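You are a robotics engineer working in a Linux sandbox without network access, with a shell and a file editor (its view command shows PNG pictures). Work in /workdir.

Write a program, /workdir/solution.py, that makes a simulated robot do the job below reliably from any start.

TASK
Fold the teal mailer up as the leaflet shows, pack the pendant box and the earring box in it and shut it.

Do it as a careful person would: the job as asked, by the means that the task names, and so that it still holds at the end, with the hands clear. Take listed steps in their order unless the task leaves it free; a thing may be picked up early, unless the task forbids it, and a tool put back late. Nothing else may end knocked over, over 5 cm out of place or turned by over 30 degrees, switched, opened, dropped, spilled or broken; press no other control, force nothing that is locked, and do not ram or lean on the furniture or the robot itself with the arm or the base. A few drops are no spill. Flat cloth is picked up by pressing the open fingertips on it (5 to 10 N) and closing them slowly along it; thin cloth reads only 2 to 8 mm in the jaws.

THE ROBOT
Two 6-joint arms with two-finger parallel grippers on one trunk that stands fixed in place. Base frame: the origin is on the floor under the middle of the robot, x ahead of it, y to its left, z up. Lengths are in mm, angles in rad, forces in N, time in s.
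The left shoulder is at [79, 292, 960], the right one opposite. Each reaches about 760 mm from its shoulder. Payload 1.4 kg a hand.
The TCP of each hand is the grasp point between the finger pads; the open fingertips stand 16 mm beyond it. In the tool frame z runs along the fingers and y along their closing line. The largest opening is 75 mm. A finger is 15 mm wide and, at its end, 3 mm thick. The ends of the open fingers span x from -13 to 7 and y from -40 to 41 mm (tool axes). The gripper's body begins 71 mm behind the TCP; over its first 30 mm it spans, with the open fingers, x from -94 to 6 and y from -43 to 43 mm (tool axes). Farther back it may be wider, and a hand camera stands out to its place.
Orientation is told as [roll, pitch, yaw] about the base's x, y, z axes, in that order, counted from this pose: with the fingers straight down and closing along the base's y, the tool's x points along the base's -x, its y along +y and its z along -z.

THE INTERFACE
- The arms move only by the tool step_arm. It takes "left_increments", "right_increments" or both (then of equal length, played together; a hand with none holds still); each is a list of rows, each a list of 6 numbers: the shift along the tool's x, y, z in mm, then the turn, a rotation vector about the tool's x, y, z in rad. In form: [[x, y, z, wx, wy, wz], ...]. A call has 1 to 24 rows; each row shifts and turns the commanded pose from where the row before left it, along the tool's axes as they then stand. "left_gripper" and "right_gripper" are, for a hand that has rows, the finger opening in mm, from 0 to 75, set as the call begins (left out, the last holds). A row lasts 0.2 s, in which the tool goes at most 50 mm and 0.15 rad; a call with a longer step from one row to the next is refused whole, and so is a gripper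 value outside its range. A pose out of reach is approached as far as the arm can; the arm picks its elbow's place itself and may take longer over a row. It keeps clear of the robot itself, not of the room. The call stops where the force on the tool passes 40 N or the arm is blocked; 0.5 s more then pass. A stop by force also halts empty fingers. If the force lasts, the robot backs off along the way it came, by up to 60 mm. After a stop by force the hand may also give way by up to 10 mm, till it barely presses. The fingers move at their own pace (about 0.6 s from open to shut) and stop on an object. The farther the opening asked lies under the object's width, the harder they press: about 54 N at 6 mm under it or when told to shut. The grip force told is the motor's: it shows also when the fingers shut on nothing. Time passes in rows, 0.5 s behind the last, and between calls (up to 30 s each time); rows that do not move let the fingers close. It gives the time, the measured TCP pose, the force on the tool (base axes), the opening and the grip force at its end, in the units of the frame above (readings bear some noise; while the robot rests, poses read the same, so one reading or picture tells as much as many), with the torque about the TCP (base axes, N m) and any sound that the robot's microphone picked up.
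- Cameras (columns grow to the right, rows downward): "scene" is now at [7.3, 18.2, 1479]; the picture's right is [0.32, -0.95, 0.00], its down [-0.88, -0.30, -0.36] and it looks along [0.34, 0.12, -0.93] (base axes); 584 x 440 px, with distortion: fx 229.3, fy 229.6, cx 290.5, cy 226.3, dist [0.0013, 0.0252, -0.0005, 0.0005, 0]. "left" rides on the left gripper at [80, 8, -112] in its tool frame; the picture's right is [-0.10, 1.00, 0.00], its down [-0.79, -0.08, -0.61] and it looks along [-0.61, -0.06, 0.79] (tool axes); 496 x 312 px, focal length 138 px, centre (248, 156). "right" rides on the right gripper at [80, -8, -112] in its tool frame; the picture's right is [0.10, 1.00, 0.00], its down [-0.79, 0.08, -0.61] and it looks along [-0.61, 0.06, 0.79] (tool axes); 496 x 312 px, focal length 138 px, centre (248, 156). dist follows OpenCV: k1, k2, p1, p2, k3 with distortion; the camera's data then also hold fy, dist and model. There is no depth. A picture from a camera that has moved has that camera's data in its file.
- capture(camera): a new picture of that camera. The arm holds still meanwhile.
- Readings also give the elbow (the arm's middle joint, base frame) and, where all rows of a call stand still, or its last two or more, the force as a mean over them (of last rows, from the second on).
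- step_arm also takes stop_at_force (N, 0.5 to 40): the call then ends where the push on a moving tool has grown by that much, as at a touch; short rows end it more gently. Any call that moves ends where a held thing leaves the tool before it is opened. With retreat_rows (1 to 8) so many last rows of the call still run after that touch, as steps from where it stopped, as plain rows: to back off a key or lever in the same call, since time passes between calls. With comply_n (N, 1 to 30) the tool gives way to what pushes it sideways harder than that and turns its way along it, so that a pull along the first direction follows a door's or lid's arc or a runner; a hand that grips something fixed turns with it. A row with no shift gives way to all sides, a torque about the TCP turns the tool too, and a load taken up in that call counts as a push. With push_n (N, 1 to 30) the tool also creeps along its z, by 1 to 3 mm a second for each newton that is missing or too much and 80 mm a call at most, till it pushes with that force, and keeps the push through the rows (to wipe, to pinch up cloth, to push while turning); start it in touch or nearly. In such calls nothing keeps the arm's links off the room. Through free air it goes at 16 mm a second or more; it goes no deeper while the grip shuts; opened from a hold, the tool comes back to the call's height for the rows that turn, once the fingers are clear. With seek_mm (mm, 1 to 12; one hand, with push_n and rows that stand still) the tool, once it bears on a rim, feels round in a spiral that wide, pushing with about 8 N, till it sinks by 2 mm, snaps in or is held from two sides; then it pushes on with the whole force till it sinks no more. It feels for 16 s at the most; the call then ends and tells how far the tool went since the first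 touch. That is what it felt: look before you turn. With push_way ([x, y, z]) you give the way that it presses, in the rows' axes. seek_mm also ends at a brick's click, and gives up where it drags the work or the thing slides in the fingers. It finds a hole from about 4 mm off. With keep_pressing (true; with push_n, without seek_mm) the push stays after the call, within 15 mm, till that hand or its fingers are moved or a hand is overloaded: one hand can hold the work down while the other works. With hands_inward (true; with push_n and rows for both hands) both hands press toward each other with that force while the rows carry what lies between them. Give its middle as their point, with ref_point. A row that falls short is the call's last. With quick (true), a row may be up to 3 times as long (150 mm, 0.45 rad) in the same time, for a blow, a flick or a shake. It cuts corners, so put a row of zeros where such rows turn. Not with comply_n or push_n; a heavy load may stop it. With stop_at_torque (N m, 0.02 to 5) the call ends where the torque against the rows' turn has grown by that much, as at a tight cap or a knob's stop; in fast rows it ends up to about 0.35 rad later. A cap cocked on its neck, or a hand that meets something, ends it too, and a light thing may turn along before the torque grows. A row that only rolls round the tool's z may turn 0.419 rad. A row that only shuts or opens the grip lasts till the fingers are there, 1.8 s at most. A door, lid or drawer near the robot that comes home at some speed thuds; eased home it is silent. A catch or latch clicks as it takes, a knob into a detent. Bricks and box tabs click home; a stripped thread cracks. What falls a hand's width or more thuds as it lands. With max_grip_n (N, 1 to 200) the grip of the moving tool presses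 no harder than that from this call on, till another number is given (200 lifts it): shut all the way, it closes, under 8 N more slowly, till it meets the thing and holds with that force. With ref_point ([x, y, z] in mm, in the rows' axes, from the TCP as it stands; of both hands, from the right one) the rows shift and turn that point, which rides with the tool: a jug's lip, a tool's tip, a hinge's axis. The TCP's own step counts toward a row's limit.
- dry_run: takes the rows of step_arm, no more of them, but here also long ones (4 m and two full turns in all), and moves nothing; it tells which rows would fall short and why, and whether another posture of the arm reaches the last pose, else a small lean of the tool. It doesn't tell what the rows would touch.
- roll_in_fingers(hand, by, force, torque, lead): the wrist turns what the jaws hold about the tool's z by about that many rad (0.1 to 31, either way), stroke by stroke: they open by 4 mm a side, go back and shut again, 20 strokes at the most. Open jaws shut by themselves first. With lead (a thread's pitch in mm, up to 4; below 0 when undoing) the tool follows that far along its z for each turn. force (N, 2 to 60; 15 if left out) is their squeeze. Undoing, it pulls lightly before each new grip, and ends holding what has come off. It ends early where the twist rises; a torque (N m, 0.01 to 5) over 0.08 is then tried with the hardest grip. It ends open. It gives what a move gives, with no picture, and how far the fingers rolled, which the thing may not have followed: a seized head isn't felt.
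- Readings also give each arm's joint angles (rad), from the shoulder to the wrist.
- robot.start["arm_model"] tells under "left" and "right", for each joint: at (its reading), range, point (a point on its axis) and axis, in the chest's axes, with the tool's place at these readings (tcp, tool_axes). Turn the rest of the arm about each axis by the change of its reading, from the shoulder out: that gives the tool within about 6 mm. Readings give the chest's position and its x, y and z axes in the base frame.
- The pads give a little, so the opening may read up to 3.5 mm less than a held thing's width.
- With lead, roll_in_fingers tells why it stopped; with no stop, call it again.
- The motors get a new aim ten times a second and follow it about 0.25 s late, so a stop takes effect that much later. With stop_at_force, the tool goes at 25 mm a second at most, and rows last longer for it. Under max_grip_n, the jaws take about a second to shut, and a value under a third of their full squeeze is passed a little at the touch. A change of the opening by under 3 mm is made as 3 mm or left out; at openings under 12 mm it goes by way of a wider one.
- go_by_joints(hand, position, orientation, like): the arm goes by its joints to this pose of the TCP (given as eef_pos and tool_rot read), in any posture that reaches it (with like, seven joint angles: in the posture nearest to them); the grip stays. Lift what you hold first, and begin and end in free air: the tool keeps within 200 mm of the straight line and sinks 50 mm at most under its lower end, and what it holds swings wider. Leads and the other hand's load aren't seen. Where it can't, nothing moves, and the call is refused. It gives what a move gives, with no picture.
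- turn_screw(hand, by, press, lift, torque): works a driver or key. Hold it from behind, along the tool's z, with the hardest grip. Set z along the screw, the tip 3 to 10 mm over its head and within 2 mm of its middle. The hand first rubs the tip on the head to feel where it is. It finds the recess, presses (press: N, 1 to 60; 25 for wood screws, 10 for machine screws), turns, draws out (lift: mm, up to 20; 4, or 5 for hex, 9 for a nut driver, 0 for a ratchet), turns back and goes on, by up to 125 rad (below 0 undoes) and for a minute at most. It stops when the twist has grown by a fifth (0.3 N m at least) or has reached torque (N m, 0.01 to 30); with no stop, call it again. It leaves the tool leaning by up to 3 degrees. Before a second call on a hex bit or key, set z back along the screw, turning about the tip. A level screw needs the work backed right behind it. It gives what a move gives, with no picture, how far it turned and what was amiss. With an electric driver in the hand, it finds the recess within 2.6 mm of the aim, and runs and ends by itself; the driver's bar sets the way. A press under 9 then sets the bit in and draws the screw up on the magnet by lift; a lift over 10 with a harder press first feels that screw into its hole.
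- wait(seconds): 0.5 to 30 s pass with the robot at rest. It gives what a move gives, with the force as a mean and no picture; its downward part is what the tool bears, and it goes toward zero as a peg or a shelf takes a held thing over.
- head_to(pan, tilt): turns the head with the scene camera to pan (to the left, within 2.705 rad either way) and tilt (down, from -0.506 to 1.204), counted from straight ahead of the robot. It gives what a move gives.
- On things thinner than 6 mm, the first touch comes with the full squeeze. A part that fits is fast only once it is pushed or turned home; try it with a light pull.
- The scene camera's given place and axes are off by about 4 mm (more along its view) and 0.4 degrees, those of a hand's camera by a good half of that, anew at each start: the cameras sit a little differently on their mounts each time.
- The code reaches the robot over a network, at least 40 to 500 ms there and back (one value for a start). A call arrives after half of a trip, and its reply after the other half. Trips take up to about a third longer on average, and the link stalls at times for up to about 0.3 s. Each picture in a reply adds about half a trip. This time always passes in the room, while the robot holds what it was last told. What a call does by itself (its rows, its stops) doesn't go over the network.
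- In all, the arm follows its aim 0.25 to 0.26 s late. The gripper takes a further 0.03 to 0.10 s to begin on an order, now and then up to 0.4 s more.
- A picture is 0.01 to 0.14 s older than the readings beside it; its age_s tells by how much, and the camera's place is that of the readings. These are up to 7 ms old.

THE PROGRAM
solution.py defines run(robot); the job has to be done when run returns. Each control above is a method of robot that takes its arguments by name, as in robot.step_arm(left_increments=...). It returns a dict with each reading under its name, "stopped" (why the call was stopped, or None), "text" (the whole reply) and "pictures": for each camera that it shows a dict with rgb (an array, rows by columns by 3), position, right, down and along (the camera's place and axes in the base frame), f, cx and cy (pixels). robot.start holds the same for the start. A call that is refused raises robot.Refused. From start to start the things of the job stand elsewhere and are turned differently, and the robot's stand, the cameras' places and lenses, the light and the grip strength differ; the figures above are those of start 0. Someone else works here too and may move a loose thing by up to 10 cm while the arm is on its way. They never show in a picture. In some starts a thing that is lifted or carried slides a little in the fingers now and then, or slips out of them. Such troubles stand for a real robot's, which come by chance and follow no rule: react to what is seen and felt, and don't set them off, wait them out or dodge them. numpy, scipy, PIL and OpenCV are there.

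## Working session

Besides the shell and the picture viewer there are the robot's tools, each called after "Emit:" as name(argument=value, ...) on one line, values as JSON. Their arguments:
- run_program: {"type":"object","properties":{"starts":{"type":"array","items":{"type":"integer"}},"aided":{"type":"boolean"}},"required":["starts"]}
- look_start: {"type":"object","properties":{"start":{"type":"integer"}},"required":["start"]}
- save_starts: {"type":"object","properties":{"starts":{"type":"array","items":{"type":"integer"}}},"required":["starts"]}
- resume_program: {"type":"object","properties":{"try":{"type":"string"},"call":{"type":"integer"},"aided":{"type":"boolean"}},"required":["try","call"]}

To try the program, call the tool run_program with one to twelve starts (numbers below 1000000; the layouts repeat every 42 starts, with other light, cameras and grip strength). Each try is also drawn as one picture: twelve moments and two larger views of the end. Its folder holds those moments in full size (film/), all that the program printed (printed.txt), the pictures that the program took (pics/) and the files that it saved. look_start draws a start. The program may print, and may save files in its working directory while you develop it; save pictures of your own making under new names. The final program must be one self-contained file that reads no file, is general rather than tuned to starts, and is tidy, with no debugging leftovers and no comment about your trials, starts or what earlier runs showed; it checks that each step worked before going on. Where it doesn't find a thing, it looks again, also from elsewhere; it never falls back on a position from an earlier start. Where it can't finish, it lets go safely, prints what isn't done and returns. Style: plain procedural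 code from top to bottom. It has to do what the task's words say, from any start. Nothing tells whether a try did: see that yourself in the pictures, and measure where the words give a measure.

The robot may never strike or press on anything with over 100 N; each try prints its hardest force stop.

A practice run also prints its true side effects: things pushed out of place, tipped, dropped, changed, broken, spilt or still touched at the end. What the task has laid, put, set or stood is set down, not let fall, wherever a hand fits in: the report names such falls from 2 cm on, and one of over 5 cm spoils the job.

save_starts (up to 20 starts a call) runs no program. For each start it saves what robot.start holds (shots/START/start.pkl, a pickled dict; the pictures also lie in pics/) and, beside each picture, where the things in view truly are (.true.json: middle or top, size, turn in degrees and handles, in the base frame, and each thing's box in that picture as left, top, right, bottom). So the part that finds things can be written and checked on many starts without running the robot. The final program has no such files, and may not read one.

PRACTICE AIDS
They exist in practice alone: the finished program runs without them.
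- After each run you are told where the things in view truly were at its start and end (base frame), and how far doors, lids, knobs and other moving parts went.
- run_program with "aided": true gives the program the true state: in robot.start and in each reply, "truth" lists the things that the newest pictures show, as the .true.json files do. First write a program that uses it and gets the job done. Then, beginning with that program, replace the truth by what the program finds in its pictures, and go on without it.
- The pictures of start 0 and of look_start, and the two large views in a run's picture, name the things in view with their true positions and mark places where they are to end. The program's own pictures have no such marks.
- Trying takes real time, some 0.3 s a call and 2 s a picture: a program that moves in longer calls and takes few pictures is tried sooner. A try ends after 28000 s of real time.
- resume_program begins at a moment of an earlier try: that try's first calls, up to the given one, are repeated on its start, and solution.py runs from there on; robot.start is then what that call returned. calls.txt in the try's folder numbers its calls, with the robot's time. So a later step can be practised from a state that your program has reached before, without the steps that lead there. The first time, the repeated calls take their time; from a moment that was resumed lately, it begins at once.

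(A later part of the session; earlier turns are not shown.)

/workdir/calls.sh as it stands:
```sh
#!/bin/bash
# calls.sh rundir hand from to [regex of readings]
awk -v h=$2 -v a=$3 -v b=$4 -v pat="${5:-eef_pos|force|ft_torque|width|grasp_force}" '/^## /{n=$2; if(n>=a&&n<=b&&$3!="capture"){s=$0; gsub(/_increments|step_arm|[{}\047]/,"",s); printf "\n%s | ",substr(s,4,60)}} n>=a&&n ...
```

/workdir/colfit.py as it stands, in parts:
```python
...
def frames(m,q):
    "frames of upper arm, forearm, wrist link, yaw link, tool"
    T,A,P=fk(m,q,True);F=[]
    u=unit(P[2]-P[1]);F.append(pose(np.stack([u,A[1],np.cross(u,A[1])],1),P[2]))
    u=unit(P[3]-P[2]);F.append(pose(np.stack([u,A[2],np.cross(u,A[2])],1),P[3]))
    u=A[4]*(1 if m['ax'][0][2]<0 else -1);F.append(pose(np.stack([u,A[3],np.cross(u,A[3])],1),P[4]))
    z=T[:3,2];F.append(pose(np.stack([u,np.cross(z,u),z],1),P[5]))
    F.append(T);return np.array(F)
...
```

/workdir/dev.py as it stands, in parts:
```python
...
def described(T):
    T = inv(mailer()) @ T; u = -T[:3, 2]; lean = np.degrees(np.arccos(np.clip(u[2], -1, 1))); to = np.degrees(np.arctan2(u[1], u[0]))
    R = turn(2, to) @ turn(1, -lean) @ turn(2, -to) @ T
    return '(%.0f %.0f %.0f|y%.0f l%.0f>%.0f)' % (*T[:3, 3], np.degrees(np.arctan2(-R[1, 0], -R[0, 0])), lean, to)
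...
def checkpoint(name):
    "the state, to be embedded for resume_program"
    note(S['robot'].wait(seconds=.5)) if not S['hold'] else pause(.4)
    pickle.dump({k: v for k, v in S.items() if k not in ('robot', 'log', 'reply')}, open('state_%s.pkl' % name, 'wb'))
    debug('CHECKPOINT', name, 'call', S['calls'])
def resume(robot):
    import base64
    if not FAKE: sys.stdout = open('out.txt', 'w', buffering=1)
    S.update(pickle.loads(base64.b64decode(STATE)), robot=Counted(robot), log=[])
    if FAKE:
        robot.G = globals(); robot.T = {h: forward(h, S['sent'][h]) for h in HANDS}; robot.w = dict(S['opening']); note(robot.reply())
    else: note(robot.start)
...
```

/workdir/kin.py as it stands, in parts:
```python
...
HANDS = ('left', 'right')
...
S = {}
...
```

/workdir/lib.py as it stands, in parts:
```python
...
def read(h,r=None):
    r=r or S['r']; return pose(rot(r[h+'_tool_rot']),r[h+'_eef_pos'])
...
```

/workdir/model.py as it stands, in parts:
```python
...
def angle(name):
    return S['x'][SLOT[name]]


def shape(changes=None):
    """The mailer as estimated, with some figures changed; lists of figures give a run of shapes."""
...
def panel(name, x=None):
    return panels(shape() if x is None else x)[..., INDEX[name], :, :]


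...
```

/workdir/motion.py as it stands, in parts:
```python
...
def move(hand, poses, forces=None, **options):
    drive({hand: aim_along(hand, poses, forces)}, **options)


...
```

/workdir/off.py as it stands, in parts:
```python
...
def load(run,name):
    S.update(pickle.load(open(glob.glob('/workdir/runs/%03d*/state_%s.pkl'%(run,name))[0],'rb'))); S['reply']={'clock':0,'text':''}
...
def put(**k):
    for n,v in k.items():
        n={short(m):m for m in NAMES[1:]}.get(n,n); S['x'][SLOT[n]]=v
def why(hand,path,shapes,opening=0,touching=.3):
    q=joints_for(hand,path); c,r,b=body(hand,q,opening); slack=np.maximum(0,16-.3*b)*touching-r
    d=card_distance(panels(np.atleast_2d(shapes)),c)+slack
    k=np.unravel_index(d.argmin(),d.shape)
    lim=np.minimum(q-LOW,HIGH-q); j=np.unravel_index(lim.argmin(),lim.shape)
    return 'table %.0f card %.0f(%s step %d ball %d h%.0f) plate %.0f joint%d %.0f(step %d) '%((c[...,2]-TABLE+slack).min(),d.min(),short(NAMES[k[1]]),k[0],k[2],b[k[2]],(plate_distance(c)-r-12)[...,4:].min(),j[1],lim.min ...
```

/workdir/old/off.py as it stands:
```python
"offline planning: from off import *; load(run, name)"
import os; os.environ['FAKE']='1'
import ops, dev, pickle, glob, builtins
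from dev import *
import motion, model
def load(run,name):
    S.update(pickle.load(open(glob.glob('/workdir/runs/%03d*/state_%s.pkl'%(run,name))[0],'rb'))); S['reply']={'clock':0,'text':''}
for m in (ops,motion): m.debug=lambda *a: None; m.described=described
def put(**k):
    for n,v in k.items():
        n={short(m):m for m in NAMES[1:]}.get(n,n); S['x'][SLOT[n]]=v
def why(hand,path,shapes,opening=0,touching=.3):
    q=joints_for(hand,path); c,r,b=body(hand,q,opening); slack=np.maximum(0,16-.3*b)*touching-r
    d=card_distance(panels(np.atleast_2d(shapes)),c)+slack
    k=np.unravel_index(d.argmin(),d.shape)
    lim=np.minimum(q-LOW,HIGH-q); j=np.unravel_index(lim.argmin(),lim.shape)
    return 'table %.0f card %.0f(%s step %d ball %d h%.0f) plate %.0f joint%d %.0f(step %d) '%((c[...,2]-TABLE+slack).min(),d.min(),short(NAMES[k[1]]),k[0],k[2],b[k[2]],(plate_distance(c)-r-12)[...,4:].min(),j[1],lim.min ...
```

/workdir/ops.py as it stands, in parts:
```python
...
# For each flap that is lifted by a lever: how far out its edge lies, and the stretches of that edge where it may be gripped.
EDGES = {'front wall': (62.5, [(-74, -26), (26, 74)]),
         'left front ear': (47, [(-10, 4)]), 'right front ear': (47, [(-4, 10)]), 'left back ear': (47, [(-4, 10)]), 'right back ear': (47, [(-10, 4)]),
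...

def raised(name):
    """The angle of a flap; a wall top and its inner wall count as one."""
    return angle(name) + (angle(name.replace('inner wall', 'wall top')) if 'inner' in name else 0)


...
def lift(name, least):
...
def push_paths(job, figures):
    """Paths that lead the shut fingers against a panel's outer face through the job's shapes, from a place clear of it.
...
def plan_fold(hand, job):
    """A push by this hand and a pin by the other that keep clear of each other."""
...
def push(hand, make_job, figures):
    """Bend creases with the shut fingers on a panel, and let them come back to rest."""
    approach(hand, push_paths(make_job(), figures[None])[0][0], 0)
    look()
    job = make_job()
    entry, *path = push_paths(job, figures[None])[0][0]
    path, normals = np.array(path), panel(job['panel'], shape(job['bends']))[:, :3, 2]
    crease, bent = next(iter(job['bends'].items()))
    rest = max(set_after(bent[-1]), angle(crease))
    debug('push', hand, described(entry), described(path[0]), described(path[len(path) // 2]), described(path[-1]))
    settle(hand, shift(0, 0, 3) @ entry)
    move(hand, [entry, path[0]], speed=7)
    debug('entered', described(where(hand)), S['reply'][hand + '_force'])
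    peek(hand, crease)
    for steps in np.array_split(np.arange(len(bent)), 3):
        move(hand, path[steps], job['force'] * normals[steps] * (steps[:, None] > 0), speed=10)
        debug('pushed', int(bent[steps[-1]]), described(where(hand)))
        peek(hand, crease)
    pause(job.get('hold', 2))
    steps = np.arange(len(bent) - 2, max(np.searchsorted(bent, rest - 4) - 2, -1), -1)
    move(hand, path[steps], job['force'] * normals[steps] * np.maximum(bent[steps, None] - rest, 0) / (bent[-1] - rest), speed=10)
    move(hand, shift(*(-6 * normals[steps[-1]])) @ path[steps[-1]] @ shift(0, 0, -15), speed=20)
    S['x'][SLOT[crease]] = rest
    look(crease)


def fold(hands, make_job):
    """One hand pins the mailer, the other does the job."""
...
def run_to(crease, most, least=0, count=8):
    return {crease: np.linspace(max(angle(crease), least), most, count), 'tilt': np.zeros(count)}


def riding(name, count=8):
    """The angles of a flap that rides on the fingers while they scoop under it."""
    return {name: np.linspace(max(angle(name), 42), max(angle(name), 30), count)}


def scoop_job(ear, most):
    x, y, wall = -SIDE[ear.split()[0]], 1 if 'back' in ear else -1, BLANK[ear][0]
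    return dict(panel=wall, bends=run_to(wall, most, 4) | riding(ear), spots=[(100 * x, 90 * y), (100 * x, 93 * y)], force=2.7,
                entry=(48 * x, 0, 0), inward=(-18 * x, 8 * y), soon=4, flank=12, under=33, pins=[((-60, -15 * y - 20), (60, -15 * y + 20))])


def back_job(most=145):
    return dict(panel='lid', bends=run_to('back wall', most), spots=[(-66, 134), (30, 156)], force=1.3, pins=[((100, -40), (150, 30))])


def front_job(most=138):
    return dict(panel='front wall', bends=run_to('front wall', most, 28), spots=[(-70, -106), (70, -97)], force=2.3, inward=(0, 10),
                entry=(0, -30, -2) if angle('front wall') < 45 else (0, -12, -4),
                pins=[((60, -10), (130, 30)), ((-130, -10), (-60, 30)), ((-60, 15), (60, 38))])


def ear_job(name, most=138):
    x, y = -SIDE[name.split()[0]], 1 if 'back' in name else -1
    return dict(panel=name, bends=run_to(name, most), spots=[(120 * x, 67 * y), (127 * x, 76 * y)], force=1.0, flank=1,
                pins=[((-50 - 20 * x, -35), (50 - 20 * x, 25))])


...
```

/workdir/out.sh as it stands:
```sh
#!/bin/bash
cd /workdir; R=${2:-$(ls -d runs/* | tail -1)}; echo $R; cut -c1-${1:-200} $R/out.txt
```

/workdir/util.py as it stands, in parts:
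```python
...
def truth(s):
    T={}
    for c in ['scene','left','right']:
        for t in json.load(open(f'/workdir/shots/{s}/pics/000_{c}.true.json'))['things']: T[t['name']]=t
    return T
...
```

View /workdir/start0/pics/000_scene.png

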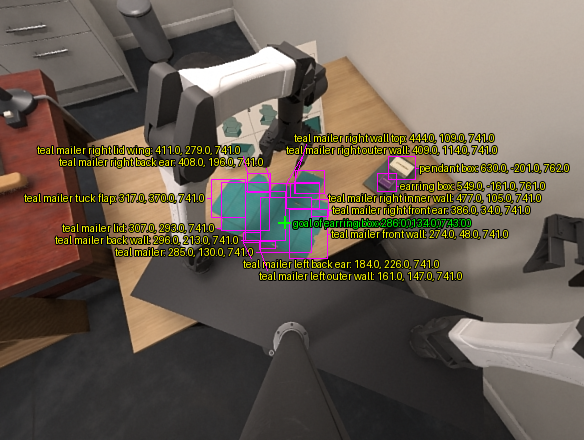

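```bash
cd /workdir && ls pics tmp | head -80; cat util.py; ./out.sh 220 runs/055_start57; ./out.sh 220 runs/058_start15; python3 -c "
import util,json
for k,v in util.truth(15).items(): print(k,{a:b for a,b in v.items() if a!='name'})"
```

```text
pics:

tmp:
a.png
am.py
b.png
cal_007_start15.pkl
d1.py
f1.py
f1.txt
f2.txt
feas.py
feas2.py
feas3.py
flex.py
fr.npy
g.py
g1.py
k1.py
lay.py
log.pkl
lv.py
m0.png
m1.png
m1.py
m2.png
m2.py
m3.png
m4.png
o1
o2
out.txt
poses.pkl
s1.py
s2.py
state_a.pkl
state_b.pkl
state_c.pkl
state_d.pkl
state_e.pkl
t1.py
t2.out
t2.py
t2a.out
t2b.out
top.py
tp.py
v1.py
v2.py
v3.py
v4.py
v5.py
v6.py
v7.py
v8.py
v9.py
z.py
import json,pickle,cv2,numpy as np
def truth(s):
    T={}
    for c in ['scene','left','right']:
        for t in json.load(open(f'/workdir/shots/{s}/pics/000_{c}.true.json'))['things']: T[t['name']]=t
    return T
def start(s): return pickle.load(open(f'/workdir/shots/{s}/start.pkl','rb'))
def mpose(T):
    m=T['teal mailer']; c=np.array(m['centre'])
    if 'teal mailer tuck flap' in T:
        v=np.array(T['teal mailer tuck flap']['centre'])-c; a=np.arctan2(v[1],v[0])-np.pi/2
    else: a=np.radians(m['yaw'])
    return c,a
def Rz(a): return np.array([[np.cos(a),-np.sin(a),0],[np.sin(a),np.cos(a),0],[0,0,1]])
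def proj(p,P):
    d=np.asarray(P,float)-p['position']
    x=d@np.asarray(p['right']);y=d@np.asarray(p['down']);z=d@np.asarray(p['along'])
    x=x/z;y=y/z
    if 'dist' in p:
        k1,k2,p1,p2,k3=p['dist'][:5]; r=x*x+y*y; g=1+k1*r+k2*r*r+k3*r**3
        x,y=x*g+2*p1*x*y+p2*(r+2*x*x),y*g+p1*(r+2*y*y)+2*p2*x*y
    return np.stack([p['cx']+p['f']*x,p['cy']+p.get('fy',p['f'])*y],-1)
def rect(p,c,a,x0,x1,y0,y1,sc,z=742.5):
    X,Y=np.meshgrid(np.arange(x0,x1,1/sc),np.arange(y1,y0,-1/sc))
    P=np.stack([X,Y,X*0],-1)@Rz(a).T+[c[0],c[1],z]
    uv=proj(p,P).astype(np.float32)
    return cv2.remap(p['rgb'],uv[...,0],uv[...,1],cv2.INTER_CUBIC)
runs/055_start57
   7.8 seat [ 2.8 -0.2  3.6  0.   0.1  0. ] 33.74469
   7.8 seat [-3.1  2.8  4.4 -0.1 -0.1  0.1] 34.165688
   7.8   look 261/266 at 446,45,741,-75 t0 off [ 3.8  5.4 -0. ] 
  31.1 slide [392.  85. -68.] [420.2  67.3 -71.6] 7.4 14.8 14.8
  41.3 settle [2.1 1.6 0.9] [0. 0. 0. 0. 0. 0.]
  42.1    then [-1.4  0.9  1.8]
  43.1 pin right (124 -67 1|y40 l1>-164)
  47.9 settle [ 0.7 -1.5 -0.3] [0. 0. 0. 0. 0. 0.]
  48.7    then [-0.3 -0.2  0.8]
  49.7 pin left (-107 34 2|y-29 l1>124)
  51.4   look 241/263 at 421,61,741,-72 t0 off [-0.5  3.8  0.7] 
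  53.4   look 237/251 at 393,77,741,-69 t0  
  58.9 CHECKPOINT a call 44
  58.9 right inner wall 13.1
  68.2 settle [-0.2  1.1 -0.6] [-0.8  1.6 -4.   1.5 -2.6 -0.3]
  77.1 lever right riw 49 [ 5.   1.4 -1.4] [66.9 11.5 66.   6.5 64.2  0. ] [-3.4  0.3 -4.3]
         peek rwt 14 riw 36
  83.0   look 224/236 rwt 1 riw 14  
  83.0 left inner wall 12.7
  92.8 settle [ 3.4 -0.4  1. ] [-0.3 -0.1  0.4 -2.1  1.4  0.5]
  93.6    then [-2.4  0.   1.7]
  94.4    then [-1.3  0.8  1.3]
 103.8 lever left liw 49 [-4.6 -1.8 -0.5] [67.5 15.3 66.6  9.9 64.5  0. ] [ 4.2  1.8 -3.1]
         peek lwt 12 liw 40
 110.2   look 202/209 lwt 1 liw 16 at 397,74,742,-70 t0  
 110.2 left lid wing 7.1
 117.0 settle [ 1.2  2.1 -2.4] [-2.7 -1.3 -3.3  3.6 -2.5 -2.4]
 117.8    then [-1.1  0.2  0.3]
 126.3 lever left llw 46 [ 1.8  1.4 -0.9] [59.7  9.6 58.8  4.8 57.   0.1] [ 2.7 -2.  -6.1]
         peek llw 42
 132.4   look 190/196 llw 18  
 132.4 front wall 12.5
 141.6 settle [ 2.3 -1.   0.1] [ 0.1  0.2 -2.4  0.1  0.6 -2. ]
 142.4    then [-0.4  2.2  0.7]
 143.2    then [0.4 0.7 1.1]
 152.5 lever left fw 49 [-0.2 -5.1 -0.2] [66.6  1.5 65.4  0.1 64.5  0. ] [ 4.2  1.5 -2.5]
         peek at 396,72,741,-70 t0
 158.8   look 181/194 at 399,72,742,-70 t0 off [-3.   4.9  0.1] 
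 160.7 CHECKPOINT b call 120
 160.7 END real 158 cpu 20
runs/058_start15
 190.6   look 213/223   WRONG rfe 18(13)
 202.1 lever left fw 49 [-1.8 -3.6  0.1] [68.6 17.1 67.4  9.6 64.2  0.1] [ 3.9  3.7 -3.7]
         peek fw 15
 205.1 plan left back wall push 5.2 pin 13.5
 225.0 pin right (-1 -28 -3|y-150 l25>-78)
 232.1 push left (-148 93 5|y88 l63>180) (-100 93 5|y88 l63>180) (-82 83 40|y101 l74>-171) (-82 46 51|y80 l70>174)
 237.2 entered (-101 91 2|y87 l62>179) [1.7, 1.9, -1.9]
         peek lbe 36
 238.9 pushed 32 (-86 90 10|y100 l69>-172)
         peek bw 8 at 417,57,743,-78 t2
 240.4 pushed 76 (-85 75 38|y98 l72>-172)
         peek bw 1 lbe 84 at 414,53,741,-81 t0
 242.0 pushed 105 (-81 42 50|y81 l70>174)
         peek lbe 41
 247.9   look 202/222 lbe 38  
 250.5 CHECKPOINT b call 182
 250.5 plan left lid push -44.2 pin 13.3
Traceback (most recent call last):
  File "solution.py", line 1390, in run
    try: job(robot)
         ~~~^^^^^^^
  File "solution.py", line 1401, in job
    fold(['left'], back_job)
    ~~~~^^^^^^^^^^^^^^^^^^^^
  File "solution.py", line 1179, in fold
    raise Trouble('the hands cannot fold the ' + make_job()['panel'])
<run_path>.Trouble: the hands cannot fold the lid
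 250.5 END real 81 cpu 20
teal mailer {'centre': [446.0, 45.0, 741.0], 'size': [186.0, 103.0, 3.0], 'yaw': -75.0, 'tilt': 0, 'foot_top_z': [740.0, 743.0], 'box': [358, 138, 426, 174]}
pendant box {'centre': [646.0, -106.0, 762.0], 'size': [75.0, 52.0, 20.0], 'yaw': -159.0, 'tilt': 0, 'foot_top_z': [752.0, 772.0]}
teal mailer inside {'top': [450.0, 46.0, 743.0], 'size': [142.0, 76.0], 'yaw': -75.0}
earring box {'centre': [674.0, -192.0, 761.0], 'size': [48.0, 48.0, 18.0], 'yaw': -159.0, 'tilt': 0, 'foot_top_z': [752.0, 770.0]}
teal mailer left inner wall {'centre': [398.0, 233.0, 741.0], 'handles': [[392.0, 255.0, 741.0]], 'moves': 'turns', 'axis': [0.97, 0.25, 0.0], 'pivot': [405.0, 203.0, 741.0], 'now': -0.0, 'shut_open': [90.0, 0.0], 'box': [434, 130, 471, 158]}
mailer leaflet {'centre': [601.0, 436.0, 873.0], 'size': [420.0, 193.0, 265.0], 'yaw': -47.0, 'tilt': 0, 'foot_top_z': [740.0, 1005.0], 'box': [393, 155, 496, 281]}
teal mailer left wall top {'centre': [406.0, 200.0, 741.0], 'moves': 'turns', 'axis': [0.97, 0.25, 0.0], 'pivot': [407.0, 196.0, 741.0], 'now': -0.0, 'shut_open': [90.0, 0.0], 'box': [431, 134, 450, 159]}
teal mailer left outer wall {'centre': [415.0, 166.0, 741.0], 'moves': 'turns', 'axis': [0.97, 0.25, 0.0], 'pivot': [423.0, 135.0, 741.0], 'now': -0.0, 'shut_open': [90.0, 0.0], 'box': [412, 133, 449, 163]}
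teal mailer left front ear {'centre': [339.0, 133.0, 741.0], 'handles': [[339.0, 151.0, 741.0]], 'moves': 'turns', 'axis': [0.97, 0.25, 0.0], 'pivot': [343.0, 111.0, 741.0], 'now': -0.0, 'shut_open': [90.0, 0.0], 'box': [426, 119, 450, 138]}
teal mailer left back ear {'centre': [497.0, 175.0, 741.0], 'handles': [[489.0, 190.0, 741.0]], 'moves': 'turns', 'axis': [0.97, 0.25, 0.0], 'pivot': [505.0, 153.0, 741.0], 'now': 0.0, 'shut_open': [90.0, 0.0], 'box': [404, 161, 424, 175]}
```

```bash
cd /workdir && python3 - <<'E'
import re
s=open('ops.py').read()
a=s.index("EDGES = {"); b=s.index("def raised")
s=s[:a]+"""EDGES = {'front wall': (62.5, [(-74, -26), (26, 74)]), 'left lid wing': (54, [(-11, -4)]),
         'left inner wall': (67.7, [(-36, -27), (27, 36)]), 'right inner wall': (67.7, [(-36, -27), (27, 36)])}


"""+s[b:]
a=s.index("def scoop_job"); b=s.index("def back_job")
s=s[:a]+"""def scoop_job(most=108):
    return dict(panel='lid', bends=run_to('back wall', most, 4) | riding('left lid wing'), spots=[(-98, 162), (-92, 176)], force=1.3,
                entry=(-52, 0, 0), under=33, pins=[((-60, -30), (40, 10))])


"""+s[b:]
s=s.replace("""bends=run_to('front wall', most, 28), spots=[(-70, -106), (70, -97)], force=2.3, inward=(0, 10),
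                entry=(0, -30, -2) if angle('front wall') < 45 else (0, -12, -4),""","""bends=run_to('front wall', most, 22), spots=[(-70, -108), (70, -100)], force=2.3, inward=(0, 12),
                entry=(0, -25, -8) if angle('front wall') < 45 else (0, -12, -4),""")
open('ops.py','w').write(s)
E
cat > tmp/p1.py <<'E'
import sys; sys.path.insert(0,'/workdir')
from off import *
import ops
S.update(pickle.load(open('/workdir/runs/055_start57/state_b.pkl','rb'))); S['reply']={'clock':0,'text':''}
print(S['x'][:22])
for job in (scoop_job(),):
  for h in ('left',):
    t=time.time(); m,h,hold,f=plan_fold(h,job); P=push_paths(job,f[None])[0][0]
    print(h,m,hold,[described(T) for T in P],time.time()-t)
    print(why(h,P,np.vstack([shape(),shape(job['bends'])])))
E
python3 tmp/p1.py
```

```text
[396.   76.9 -69.9   3.9  -0.1   1.   -1.9  -1.9  -0.6   0.5  -1.   17.3  20.   -0.7  -0.6  -1.   -0.2  15.9   0.3  -0.    0.4   0.2]
left 11.79311547740985 [ 125.5 -133.2   36.5   -9.9  -13. ] ['(-149 173 6|y90 l63>-172)', '(-97 173 6|y90 l63>-172)', '(-97 168 37|y82 l67>177)', '(-97 156 65|y76 l71>170)', '(-97 137 89|y73 l73>167)', '(-97 112 108|y72 l75>167)', '(-97 83 120|y74 l75>171)', '(-97 51 124|y79 l75>178)', '(-97 20 120|y86 l75>-172)'] 5.30649733543396
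table 8 card 12(llw step 1 ball 49 h50) plate 31 joint4 14(step 6) board 303
```

```bash
cd /workdir && cat > x2.py <<'E'
from dev import *
def job(robot):
    resume(robot)
    lift('front wall', 11)
    checkpoint('c')
    fold(['left'], scoop_job)
    checkpoint('d')
    fold(['left'], back_job)
    checkpoint('e')
    fold(HANDS, front_job)
    checkpoint('f')
E
python3 embed.py 055_start57 b && ./mk.sh kin.py model.py motion.py vision.py ops.py dev.py state.py x2.py && python3 fake.py 15 | cut -c1-200
```

```text
055_start57 call 120
   2.4 settle [ 0. -0. -0.] [-0.1 -1.6 -0.2 -2.7 -3.8 -2.1]
  13.1 lever left fw 49 [ 0.   3.  -1.5] [59.8  0.  59.8  0.  59.8  0. ] [ 0. -0.  0.]
  16.3 CHECKPOINT c call 132
  16.3 plan left lid push 12.4 pin 12.7
  26.6 settle [ 0. -0.  0.] [-0.8  1.6 -4.   1.5 -2.6 -0.3]
  30.7 pin right (-13 -13 6|y25 l45>-55)
  34.6 push left (-150 172 6|y81 l62>178) (-98 172 6|y81 l62>178) (-98 111 107|y48 l56>174) (-98 20 118|y58 l38>-168)
  35.5 settle [-0.  0.  0.] [-0.1 -1.6 -0.2 -2.7 -3.8 -2.1]
  37.8 entered (-98 172 6|y81 l62>178) [0, 0, 0]
  39.9 pushed 33 (-98 154 65|y58 l62>173)
  42.6 pushed 78 (-98 82 118|y49 l51>178)
  44.7 pushed 108 (-98 20 118|y58 l38>-168)
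  53.3 CHECKPOINT d call 146
  53.3 plan left lid push 11.2 pin 13.0
  60.1 settle [ 0. -0.  0.] [-0.8  1.6 -4.   1.5 -2.6 -0.3]
  62.4 pin right (129 -11 6|y44 l34>-16)
  65.5 push left (-66 118 73|y95 l83>164) (-66 107 79|y95 l83>164) (-66 28 94|y93 l76>168) (-66 -25 59|y107 l66>170)
  66.4 settle [-0.  0. -0.] [-0.1 -1.6 -0.2 -2.7 -3.8 -2.1]
  67.7 entered (-66 107 79|y95 l83>164) [0, 0, 0]
  69.4 pushed 83 (-66 69 96|y91 l80>166)
  71.5 pushed 120 (-66 8 87|y96 l73>169)
  73.2 pushed 145 (-66 -25 59|y107 l66>170)
  81.8 CHECKPOINT e call 161
  81.8 plan left front wall push 5.0 pin 7.0
  81.8 plan right front wall push 2.4 pin 12.6
  87.4 settle [0. 0. 0.] [-0.8  1.6 -4.   1.5 -2.6 -0.3]
  89.9 pin right (129 19 6|y87 l50>-10)
  97.9 push left (16 -135 4|y-6 l19>-65) (16 -110 7|y-6 l19>-65) (16 -58 51|y-16 l20>-113) (16 -20 34|y6 l5>138)
  98.8 settle [ 0. -0.  0.] [-0.1 -1.6 -0.2 -2.7 -3.8 -2.1]
 100.3 entered (16 -110 7|y-6 l19>-65) [0, 0, 0]
 102.0 pushed 55 (16 -89 40|y-17 l22>-100)
 103.9 pushed 104 (16 -43 49|y-11 l15>-118)
 106.0 pushed 138 (16 -20 34|y6 l5>138)
 113.8 CHECKPOINT f call 177
 113.8 END real 46 cpu 46
calls 56 cpu 46
```

```bash
cd /workdir && python3 - <<'E'
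s=open('ops.py').read()
a=s.index("def front_job"); b=s.index("def ear_job")
s=s[:a]+"""def front_job(most=138):
    job = dict(panel='front wall', bends=run_to('front wall', most, 22), spots=[(-70, -108), (70, -100)], force=2.3, inward=(0, 12),
               pins=[((60, -10), (130, 30)), ((-130, -10), (-60, 30)), ((-60, 15), (60, 38))])
    return job | (dict(entry=(0, -25, 0), under=42) if angle('front wall') < 40 else dict(entry=(0, -12, -4)))


"""+s[b:]
open('ops.py','w').write(s)
E
cat > tmp/p1.py <<'E'
import sys; sys.path.insert(0,'/workdir')
from off import *
import ops
S.update(pickle.load(open('/workdir/runs/055_start57/state_b.pkl','rb'))); S['reply']={'clock':0,'text':''}
put(fw=15,bw=80)
for job in (front_job(),front_job(100)):
  for h in HANDS:
    t=time.time(); m,h,hold,f=plan_fold(h,job); P=push_paths(job,f[None])[0][0]
    print(h,m,hold,[described(T) for T in P],time.time()-t)
    print(why(h,P,np.vstack([shape(),shape(job['bends'])])))
E
python3 tmp/p1.py
```

```text
left -12.150318113446174 [ 38.5 -83.7  52.4 123.4  13.1] ['(14 -132 6|y-12 l39>-44)', '(14 -107 6|y-12 l39>-44)', '(14 -102 19|y-24 l25>-50)', '(14 -92 33|y-32 l13>-59)', '(15 -77 43|y-38 l5>-98)', '(15 -61 47|y-42 l8>-166)', '(15 -47 45|y-43 l13>-176)', '(15 -35 40|y-42 l20>-171)', '(14 -25 32|y-38 l26>-160)'] 9.948546171188354
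table 8 card 1(fw step 1 ball 32 h20) plate 9 joint3 4(step 0) board 235
right -9.208260343101443 [-270.  -254.4   26.  -117.9   11.5] ['(60 -135 8|y173 l39>-37)', '(60 -110 8|y173 l39>-37)', '(60 -104 24|y167 l34>-28)', '(60 -93 37|y163 l31>-20)', '(60 -78 47|y161 l29>-15)', '(60 -61 51|y161 l27>-15)', '(60 -43 49|y163 l26>-19)', '(60 -30 42|y166 l26>-29)', '(60 -21 34|y171 l29>-43)'] 9.989346981048584
table 9 card 2(fw step 2 ball 29 h13) plate 10 joint2 27(step 0) board 187
left -11.42660801353764 [-75.7 -61.5  29.  117.8  15.9] ['(-6 -134 8|y-10 l31>-43)', '(-6 -109 8|y-10 l31>-43)', '(-6 -104 21|y-3 l37>-51)', '(-6 -95 32|y-1 l40>-56)', '(-6 -85 40|y-3 l41>-62)', '(-6 -75 45|y-8 l40>-69)', '(-6 -66 47|y-17 l35>-78)', '(-6 -58 47|y-29 l28>-90)', '(-6 -50 46|y-45 l18>-113)'] 20.35486936569214
table 10 card 2(fw step 1 ball 32 h20) plate 9 joint3 18(step 2) board 245
right -10.888543097042355 [  58.6  142.    32.5 -109.4    8.7] ['(53 -135 8|y177 l41>-34)', '(53 -110 8|y177 l41>-34)', '(53 -106 18|y176 l32>-32)', '(53 -100 27|y175 l26>-30)', '(53 -93 35|y172 l21>-27)', '(53 -84 41|y167 l18>-24)', '(53 -74 45|y161 l17>-21)', '(53 -64 47|y154 l18>-21)', '(53 -53 46|y145 l19>-24)'] 9.735188484191895
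table 9 card 2(fw step 2 ball 31 h20) plate 9 joint2 26(step 0) board 210
```

```bash
cd /workdir && python3 - <<'E'
s=open('ops.py').read()
s=s.replace("dict(entry=(0, -25, 0), under=42) if angle('front wall') < 40","dict(entry=(0, -25, 0), under=68, snug=2) if angle('front wall') < 40")
s=s.replace("""    path, normals = np.array(path), panel(job['panel'], shape(job['bends']))[:, :3, 2]
""","""    path, frames = np.array(path), panel(job['panel'], shape(job['bends']))
    normals = frames[:, :3, 2]
    forces = job['force'] * normals * np.sign(np.arange(len(path)))[:, None] - job.get('snug', 0) * frames[:, :3, 0] * (np.arange(len(path)) < 3)[:, None]
""")
s=s.replace("move(hand, path[steps], job['force'] * normals[steps] * (steps[:, None] > 0), speed=10)","move(hand, path[steps], forces[steps], speed=10)")
open('ops.py','w').write(s)
E
./mk.sh kin.py model.py motion.py vision.py ops.py dev.py state.py x2.py && python3 fake.py 15 | tail -12 | cut -c1-200
```

```text
  81.8 plan right front wall push 1.2 pin 12.1
  87.8 settle [ 0.  0. -0.] [-0.8  1.6 -4.   1.5 -2.6 -0.3]
  90.3 pin right (130 19 6|y97 l52>-10)
  99.9 push left (35 -135 8|y-7 l24>-63) (35 -110 8|y-7 l24>-63) (35 -59 51|y-30 l21>-107) (35 -22 34|y-14 l14>144)
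 100.8 settle [-0.  0. -0.] [-0.1 -1.6 -0.2 -2.7 -3.8 -2.1]
 102.3 entered (35 -110 8|y-7 l24>-63) [0, 0, 0]
 104.2 pushed 55 (35 -88 40|y-25 l27>-89)
 106.1 pushed 104 (35 -44 49|y-27 l15>-121)
 108.2 pushed 138 (35 -22 34|y-14 l14>144)
 116.2 CHECKPOINT f call 177
 116.2 END real 51 cpu 52
calls 56 cpu 52
```

Emit:
resume_program(try="055_start57", call=120, aided=true)

```text
start 57: the program ran to its end; ended at 371 s after 128 calls; force stops 0; side effects: parcel right side is still touched; picture: runs/059_start57/film.png
truly, at the start (base frame, mm): teal mailer middle [446.0, 45.0, 741.0], turned -75.0 degrees; pendant box middle [646.0, -106.0, 762.0], turned -159.0 degrees; teal mailer inside top [450.0, 46.0, 743.0], turned -75.0 degrees; earring box middle [674.0, -192.0, 761.0], turned -159.0 degrees; teal mailer left front ear middle [339.0, 133.0, 741.0], turned to -0.0 degrees (shut 90.0, open 0.0); teal mailer front wall middle [366.0, 24.0, 741.0], turned to 0.0 degrees (shut 90.0, open 0.0); teal mailer left outer wall middle [415.0, 166.0, 741.0], turned to -0.0 degrees (shut 90.0, open 0.0); teal mailer left wall top middle [406.0, 200.0, 741.0], turned to -0.0 degrees (shut 90.0, open 0.0); teal mailer left inner wall middle [398.0, 233.0, 741.0], turned to -0.0 degrees (shut 90.0, open 0.0); teal mailer left back ear middle [497.0, 175.0, 741.0], turned to 0.0 degrees (shut 90.0, open 0.0); teal mailer right front ear middle [396.0, -84.0, 741.0], turned to -0.0 degrees (shut 90.0, open 0.0); teal mailer back wall middle [527.0, 66.0, 741.0], turned to -0.0 degrees (shut 90.0, open 0.0); teal mailer right outer wall middle [478.0, -76.0, 741.0], turned to -0.0 degrees (shut 90.0, open 0.0); teal mailer left lid wing middle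 [579.0, 188.0, 741.0], turned to 0.0 degrees (shut 90.0, open 0.0); teal mailer right wall top middle [487.0, -110.0, 741.0], turned to -0.0 degrees (shut 90.0, open 0.0); teal mailer right back ear middle [554.0, -43.0, 741.0], turned to 0.0 degrees (shut 90.0, open 0.0)
truly, at the end (base frame, mm): teal mailer middle [450.0, 99.0, 742.0], turned -76.0 degrees; pendant box middle [646.0, -106.0, 762.0], turned -159.0 degrees; teal mailer inside top [454.0, 100.0, 743.0], turned -76.0 degrees; earring box middle [674.0, -192.0, 761.0], turned -159.0 degrees; teal mailer right outer wall middle [480.0, -22.0, 741.0], turned to -0.0 degrees (shut 90.0, open 0.0); teal mailer right wall top middle [488.0, -56.0, 741.0], turned to 0.7 degrees (shut 90.0, open 0.0); teal mailer right inner wall middle [496.0, -88.0, 749.0], turned to 13.3 degrees (shut 90.0, open 0.0); teal mailer right back ear middle [535.0, 4.0, 770.0], turned to -1.0 degrees (shut 90.0, open 0.0); teal mailer front wall middle [390.0, 84.0, 771.0], turned to 69.6 degrees (shut 90.0, open 0.0); teal mailer right front ear middle [417.0, -25.0, 770.0], turned to 0.9 degrees (shut 90.0, open 0.0); teal mailer right lid wing middle [553.0, 16.0, 851.0], turned to 0.4 degrees (shut 90.0, open 0.0); teal mailer back wall middle [508.0, 114.0, 772.0], turned to 74.6 degrees (shut 90.0, open 0.0); teal mailer left front ear middle [363.0, 194.0, 770.0], turned to 0.1 degrees (shut 90.0, open 0.0); teal mailer lid middle [528.0, 119.0, 851.0], turned to 1.2 degrees (shut 90.0, open 0.0); order board middle [660.0, -149.0, 746.0], turned -162.0 degrees; teal mailer left outer wall middle [420.0, 221.0, 742.0], turned to -0.0 degrees (shut 90.0, open 0.0)
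truly, parts that move: teal mailer left front ear turns from 90 (shut) to 0 (open) degrees: -0 at the start, -0 to 0.1 on the way, 0.1 at the end; teal mailer front wall turns from 90 (shut) to 0 (open) degrees: 0 at the start, 0 to 125.5 on the way, 69.6 at the end; teal mailer left outer wall turns from 90 (shut) to 0 (open) degrees: -0 at the start, -0.2 to 0.6 on the way, -0 at the end; teal mailer left wall top turns from 90 (shut) to 0 (open) degrees: -0 at the start, -0 to 11.8 on the way, 0.5 at the end; teal mailer left inner wall turns from 90 (shut) to 0 (open) degrees: -0 at the start, -0 to 39.8 on the way, 16.1 at the end; teal mailer left back ear turns from 90 (shut) to 0 (open) degrees: 0 at the start, -6.4 to 0.4 on the way, -1 at the end; teal mailer right front ear turns from 90 (shut) to 0 (open) degrees: -0 at the start, -0.1 to 1 on the way, 0.9 at the end; teal mailer back wall turns from 90 (shut) to 0 (open) degrees: -0 at the start, -0.1 to 139 on the way, 74.6 at the end
```

```bash
cd /workdir && ./out.sh 200
```

```text
runs/059_start57
 166.6 settle [-0.  -0.5 -3. ] [-0.1 -1.6 -0.2 -2.7 -3.8 -2.1]
 167.4    then [-2.6  0.4 -0.6]
 168.2    then [-1.7  0.4  0.2]
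 177.0 lever left fw 49 [-1.3  4.4 -1. ] [74.4 17.1 65.4  0.1 64.5  0.1] [ 5.4  4.9 -2.6]
         peek fw 4 at 403,73,741,-71 t0
 187.6 settle [ 0.2 -1.8  1.1] [ 0.4  1.   1.1 -4.1  2.2  4.6]
 188.5    then [-1.2 -0.4  1.7]
 189.3    then [-1.3  0.7  1.3]
 203.6 lever left fw 67 [0.7 2.4 1.4] [70.8 16.1 66.9  4.1 64.2  0.1] [ 7.   5.5 -4.2]
         peek fw 13 at 409,77,741,-70 t0
 207.2   look 111/153 bw 2 at 439,96,752,-71 t5  WRONG fw 25(13)
 209.6 CHECKPOINT c call 157
 209.6 plan left lid push 11.5 pin 12.0
 227.1   look 185/203 bw 0 at 439,96,742,-71 t0  
 228.7 settle [-1.4  0.1  2.5] [-0.8  1.6 -4.   1.5 -2.6 -0.3]
 229.5    then [-1.  -2.7  1.1]
 232.7 pin right (-9 -21 -2|y131 l43>-84)
 240.7   look 150/164   WRONG rbe -3(1)
 240.7 push left (-149 176 6|y83 l62>-176) (-97 176 6|y83 l62>-176) (-97 113 110|y93 l76>-168) (-97 19 122|y90 l87>-178)
 242.3 settle [-0.8  2.3 -2.1] [-2.  -0.5 -1.2 -0.1  1.8  2.2]
 243.1    then [ 0.2  1.1 -2.9]
 244.0    then [ 0.3  0.1 -2.9]
 246.2 entered (-98 174 1|y83 l61>-177) [-0.1, 1.1, -1.0]
         peek llw 36
 248.3 pushed 33 (-99 156 56|y91 l67>-169)
         peek bw 21 l 6 llw 39
 251.1 pushed 78 (-97 84 118|y94 l78>-169)
         peek bw 70 llw 35
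 253.1 pushed 108 (-97 19 117|y92 l86>-178)
         peek bw 102 llw 30
 260.0   look 270/286 bw 51 l 1 llw 20  
 262.3 CHECKPOINT d call 187
 262.3 plan left lid push 7.0 pin 13.3
 278.0 settle [-0.  -1.8 -1.7] [ 0.2 -1.6 -1.2  0.8 -2.   0.1]
 278.9    then [-0.8 -1.9 -1.1]
 281.4 pin right (132 -13 -1|y26 l28>-4)
 287.6   look 228/253  off [-1.8  1.5  0.2] 
 287.6 push left (-65 128 63|y94 l85>173) (-65 119 70|y94 l85>173) (-65 34 96|y110 l75>178) (-65 -24 60|y87 l81>170)
 289.1 settle [1.7 0.4 4.7] [-0.2  5.6 -6.4  6.  -1.2  2.7]
 289.9    then [-0.7  0.2  0.6]
 291.1 entered (-65 118 69|y94 l85>173) [2.9, 1.3, -2.0]
 293.1 pushed 77 (-64 78 92|y109 l78>177)
         peek bw 79 row 2 at 438,95,745,-71 t2
 295.2 pushed 117 (-64 14 87|y107 l76>177)
         peek bw 117 l 3 row -0 at 438,95,742,-71 t0
 297.0 pushed 145 (-64 -18 64|y88 l82>171)
         peek bw 138 l 10 lbe -2 rbe -4
 303.8   look 229/256 bw 75 l 1 rbe -1  
 305.9 CHECKPOINT e call 217
 305.9 plan left front wall push 10.2 pin 11.4
 305.9 plan right front wall push 8.6 pin 12.6
 334.7   look 242/253 lbe -1 off [-2.8  4.5  0.1] 
 336.3 settle [-2.2  0.8 -2.7] [-0.4 -1.9  0.8 -0.8  0.1 -1.4]
 337.1    then [-1.8 -1.8 -0.6]
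 339.6 pin right (129 8 -2|y107 l49>-11)
 354.6 push left (39 -133 13|y-0 l38>-76) (39 -108 13|y-0 l38>-76) (39 -57 51|y-18 l39>-101) (39 -20 33|y-25 l32>-105)
 356.0 settle [-0.5  2.6  2. ] [-0.1  1.7 -3.6 -3.3  0.5 -1.5]
 356.9    then [-0.   1.1 -0.3]
 358.3 entered (41 -111 12|y-0 l37>-76) [-5.6, 1.0, 0.4]
 360.0 pushed 55 (34 -92 39|y-10 l38>-90)
         peek fw 42 at 445,98,741,-74 t0
 361.8 pushed 104 (35 -45 49|y-20 l37>-103)
         peek fw 90 at 450,99,741,-76 t0
 363.1 pushed 138 (38 -21 34|y-25 l32>-105)
         peek fw 125
 368.7   look 199/227 fw 70  
 371.3 CHECKPOINT f call 248
 371.3 END real 287 cpu 64
```

```bash
cd /workdir && cat mont.py; ls runs/059_start57/pics | tr '\n' ' '; grep -n '^## 1[45][0-9] ' runs/059_start57/texts.txt | cut -c1-120
```

```text
import sys,cv2,numpy as np,glob
def mont(files,out,cols=3,sc=1.0,gamma=1.0):
    ims=[]
    for f in files:
        i=cv2.imread(f)
        i=(255*(i/255.)**gamma).astype(np.uint8)
        i=cv2.resize(i,None,fx=sc,fy=sc,interpolation=cv2.INTER_CUBIC if sc>1 else cv2.INTER_AREA)
        cv2.putText(i,f.split('/')[-1][:-4],(3,14),0,.5,(0,255,255),1); ims.append(i)
    H=max(i.shape[0] for i in ims);W=max(i.shape[1] for i in ims)
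    rows=(len(ims)+cols-1)//cols
    M=np.zeros((rows*H,cols*W,3),np.uint8)
    for k,i in enumerate(ims): M[k//cols*H:k//cols*H+i.shape[0],k%cols*W:k%cols*W+i.shape[1]]=i
    cv2.imwrite(out,M)
if __name__=='__main__':
    mont(sys.argv[4:],'/workdir/tmp/a.png',int(sys.argv[1]),float(sys.argv[2]),float(sys.argv[3]))
146_left.json 146_left.png 147_right.json 147_right.png 148_scene.json 148_scene.png 158_left.json 158_left.png 161_left.json 161_left.png 162_right.json 162_right.png 163_scene.json 163_scene.png 165_left.json 165_left.png 166_right.json 166_right.png 167_scene.json 167_scene.png 177_left.json 177_left.png 180_left.json 180_left.png 181_right.json 181_right.png 182_scene.json 182_scene.png 187_left.json 187_left.png 188_right.json 188_right.png 189_scene.json 189_scene.png 195_left.json 195_left.png 196_right.json 196_right.png 197_scene.json 197_scene.png 202_left.json 202_left.png 204_left.json 204_left.png 206_left.json 206_left.png 208_left.json 208_left.png 213_left.json 213_left.png 214_right.json 214_right.png 215_scene.json 215_scene.png 221_left.json 221_left.png 222_right.json 222_right.png 223_scene.json 223_scene.png 228_left.json 228_left.png 229_right.json 229_right.png 230_scene.json 230_scene.png 234_left.json 234_left.png 236_left.json 236_left.png 238_left.json 238_left.png 240_left.json 240_left.png 245_left.json 245_left.png 246_right.json 246_right.png 247_scene.json 247_scene.png 253_left.json 253_left.png 254_right.json 254_right.png 255_scene.json 255_scene.png 262_left.json 262_left.png 263_right.json 263_right.png 264_scene.json 264_scene.png 268_left.json 268_left.png 270_left.json 270_left.png 272_left.json 272_left.png 274_left.json 274_left.png 278_left.json 278_left.png 279_right.json 279_right.png 280_scene.json 280_scene.png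 267:## 140 capture {'camera': 'left'} 
269:## 141 capture {'camera': 'right'} 
271:## 142 capture {'camera': 'scene'} 
273:## 143 step_arm {'left_increments': 1} 
294:## 144 step_arm {'left_increments': 1} 
315:## 145 step_arm {'left_increments': 1} 
336:## 146 step_arm {'left_increments': 5} 
357:## 147 step_arm {'left_increments': 5} 
378:## 148 step_arm {'max_grip_n': 20, 'left_gripper': 66.0, 'left_increments': 1} 
401:## 149 step_arm {'left_increments': 10} 
422:## 150 step_arm {'left_increments': 11} 
443:## 151 capture {'camera': 'left'} 
445:## 152 step_arm {'max_grip_n': 200, 'left_gripper': 75.0, 'left_increments': 8} 
466:## 153 step_arm {'left_increments': 2} 
487:## 154 capture {'camera': 'left'} 
489:## 155 capture {'camera': 'right'} 
491:## 156 capture {'camera': 'scene'} 
493:## 157 wait {'seconds': 0.5} 
515:## 158 step_arm {'left_gripper': 75.0, 'left_increments': 24} 
536:## 159 step_arm {'right_gripper': 0.0, 'right_increments': 16} 
```

```bash
cd /workdir/runs/059_start57/pics && python3 /workdir/mont.py 2 1.5 0.7 146_left.png 158_left.png 161_left.png 162_right.png; cd /workdir; ./calls.sh 059_start57 left 146 153
```

```text
146  left: 5  | [320.4, 103.3, 765.5] [-1.9, 1.9, 0.8] [-0.03, 0.02, 0.02] 74.7 0.2 
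147  left: 5  | [320.8, 94.2, 760.8] [-3.7, 1.4, 21.9] [0.38, -0.89, 0.07] 74.4 0.2 
148  max_grip_n: 20, left_gripper: 66.0, left: 1  | [321.7, 94.4, 760.8] [-3.0, 1.4, 23.1] [0.33, -0.87, 0.07] 70.8 16.1 
149  left: 10  | [334.1, 98.9, 775.6] [-7.6, -1.0, 20.4] [0.23, -0.54, 0.07] 66.9 4.1 
150  left: 11  | [352.8, 110.1, 780.7] [-5.6, -2.4, 24.7] [-0.04, -0.23, -0.1] 64.2 0.1 
152  max_grip_n: 200, left_gripper: 75.0, left: 8  | [348.5, 109.6, 792.7] [2.6, -1.0, -1.3] [0.03, -0.08, 0.02] 75.0 0.1 
153  left: 2  | [374.5, 127.1, 804.0] [0.3, -0.2, -1.2] [-0.01, -0.03, 0.01] 75.0 0.1 
```

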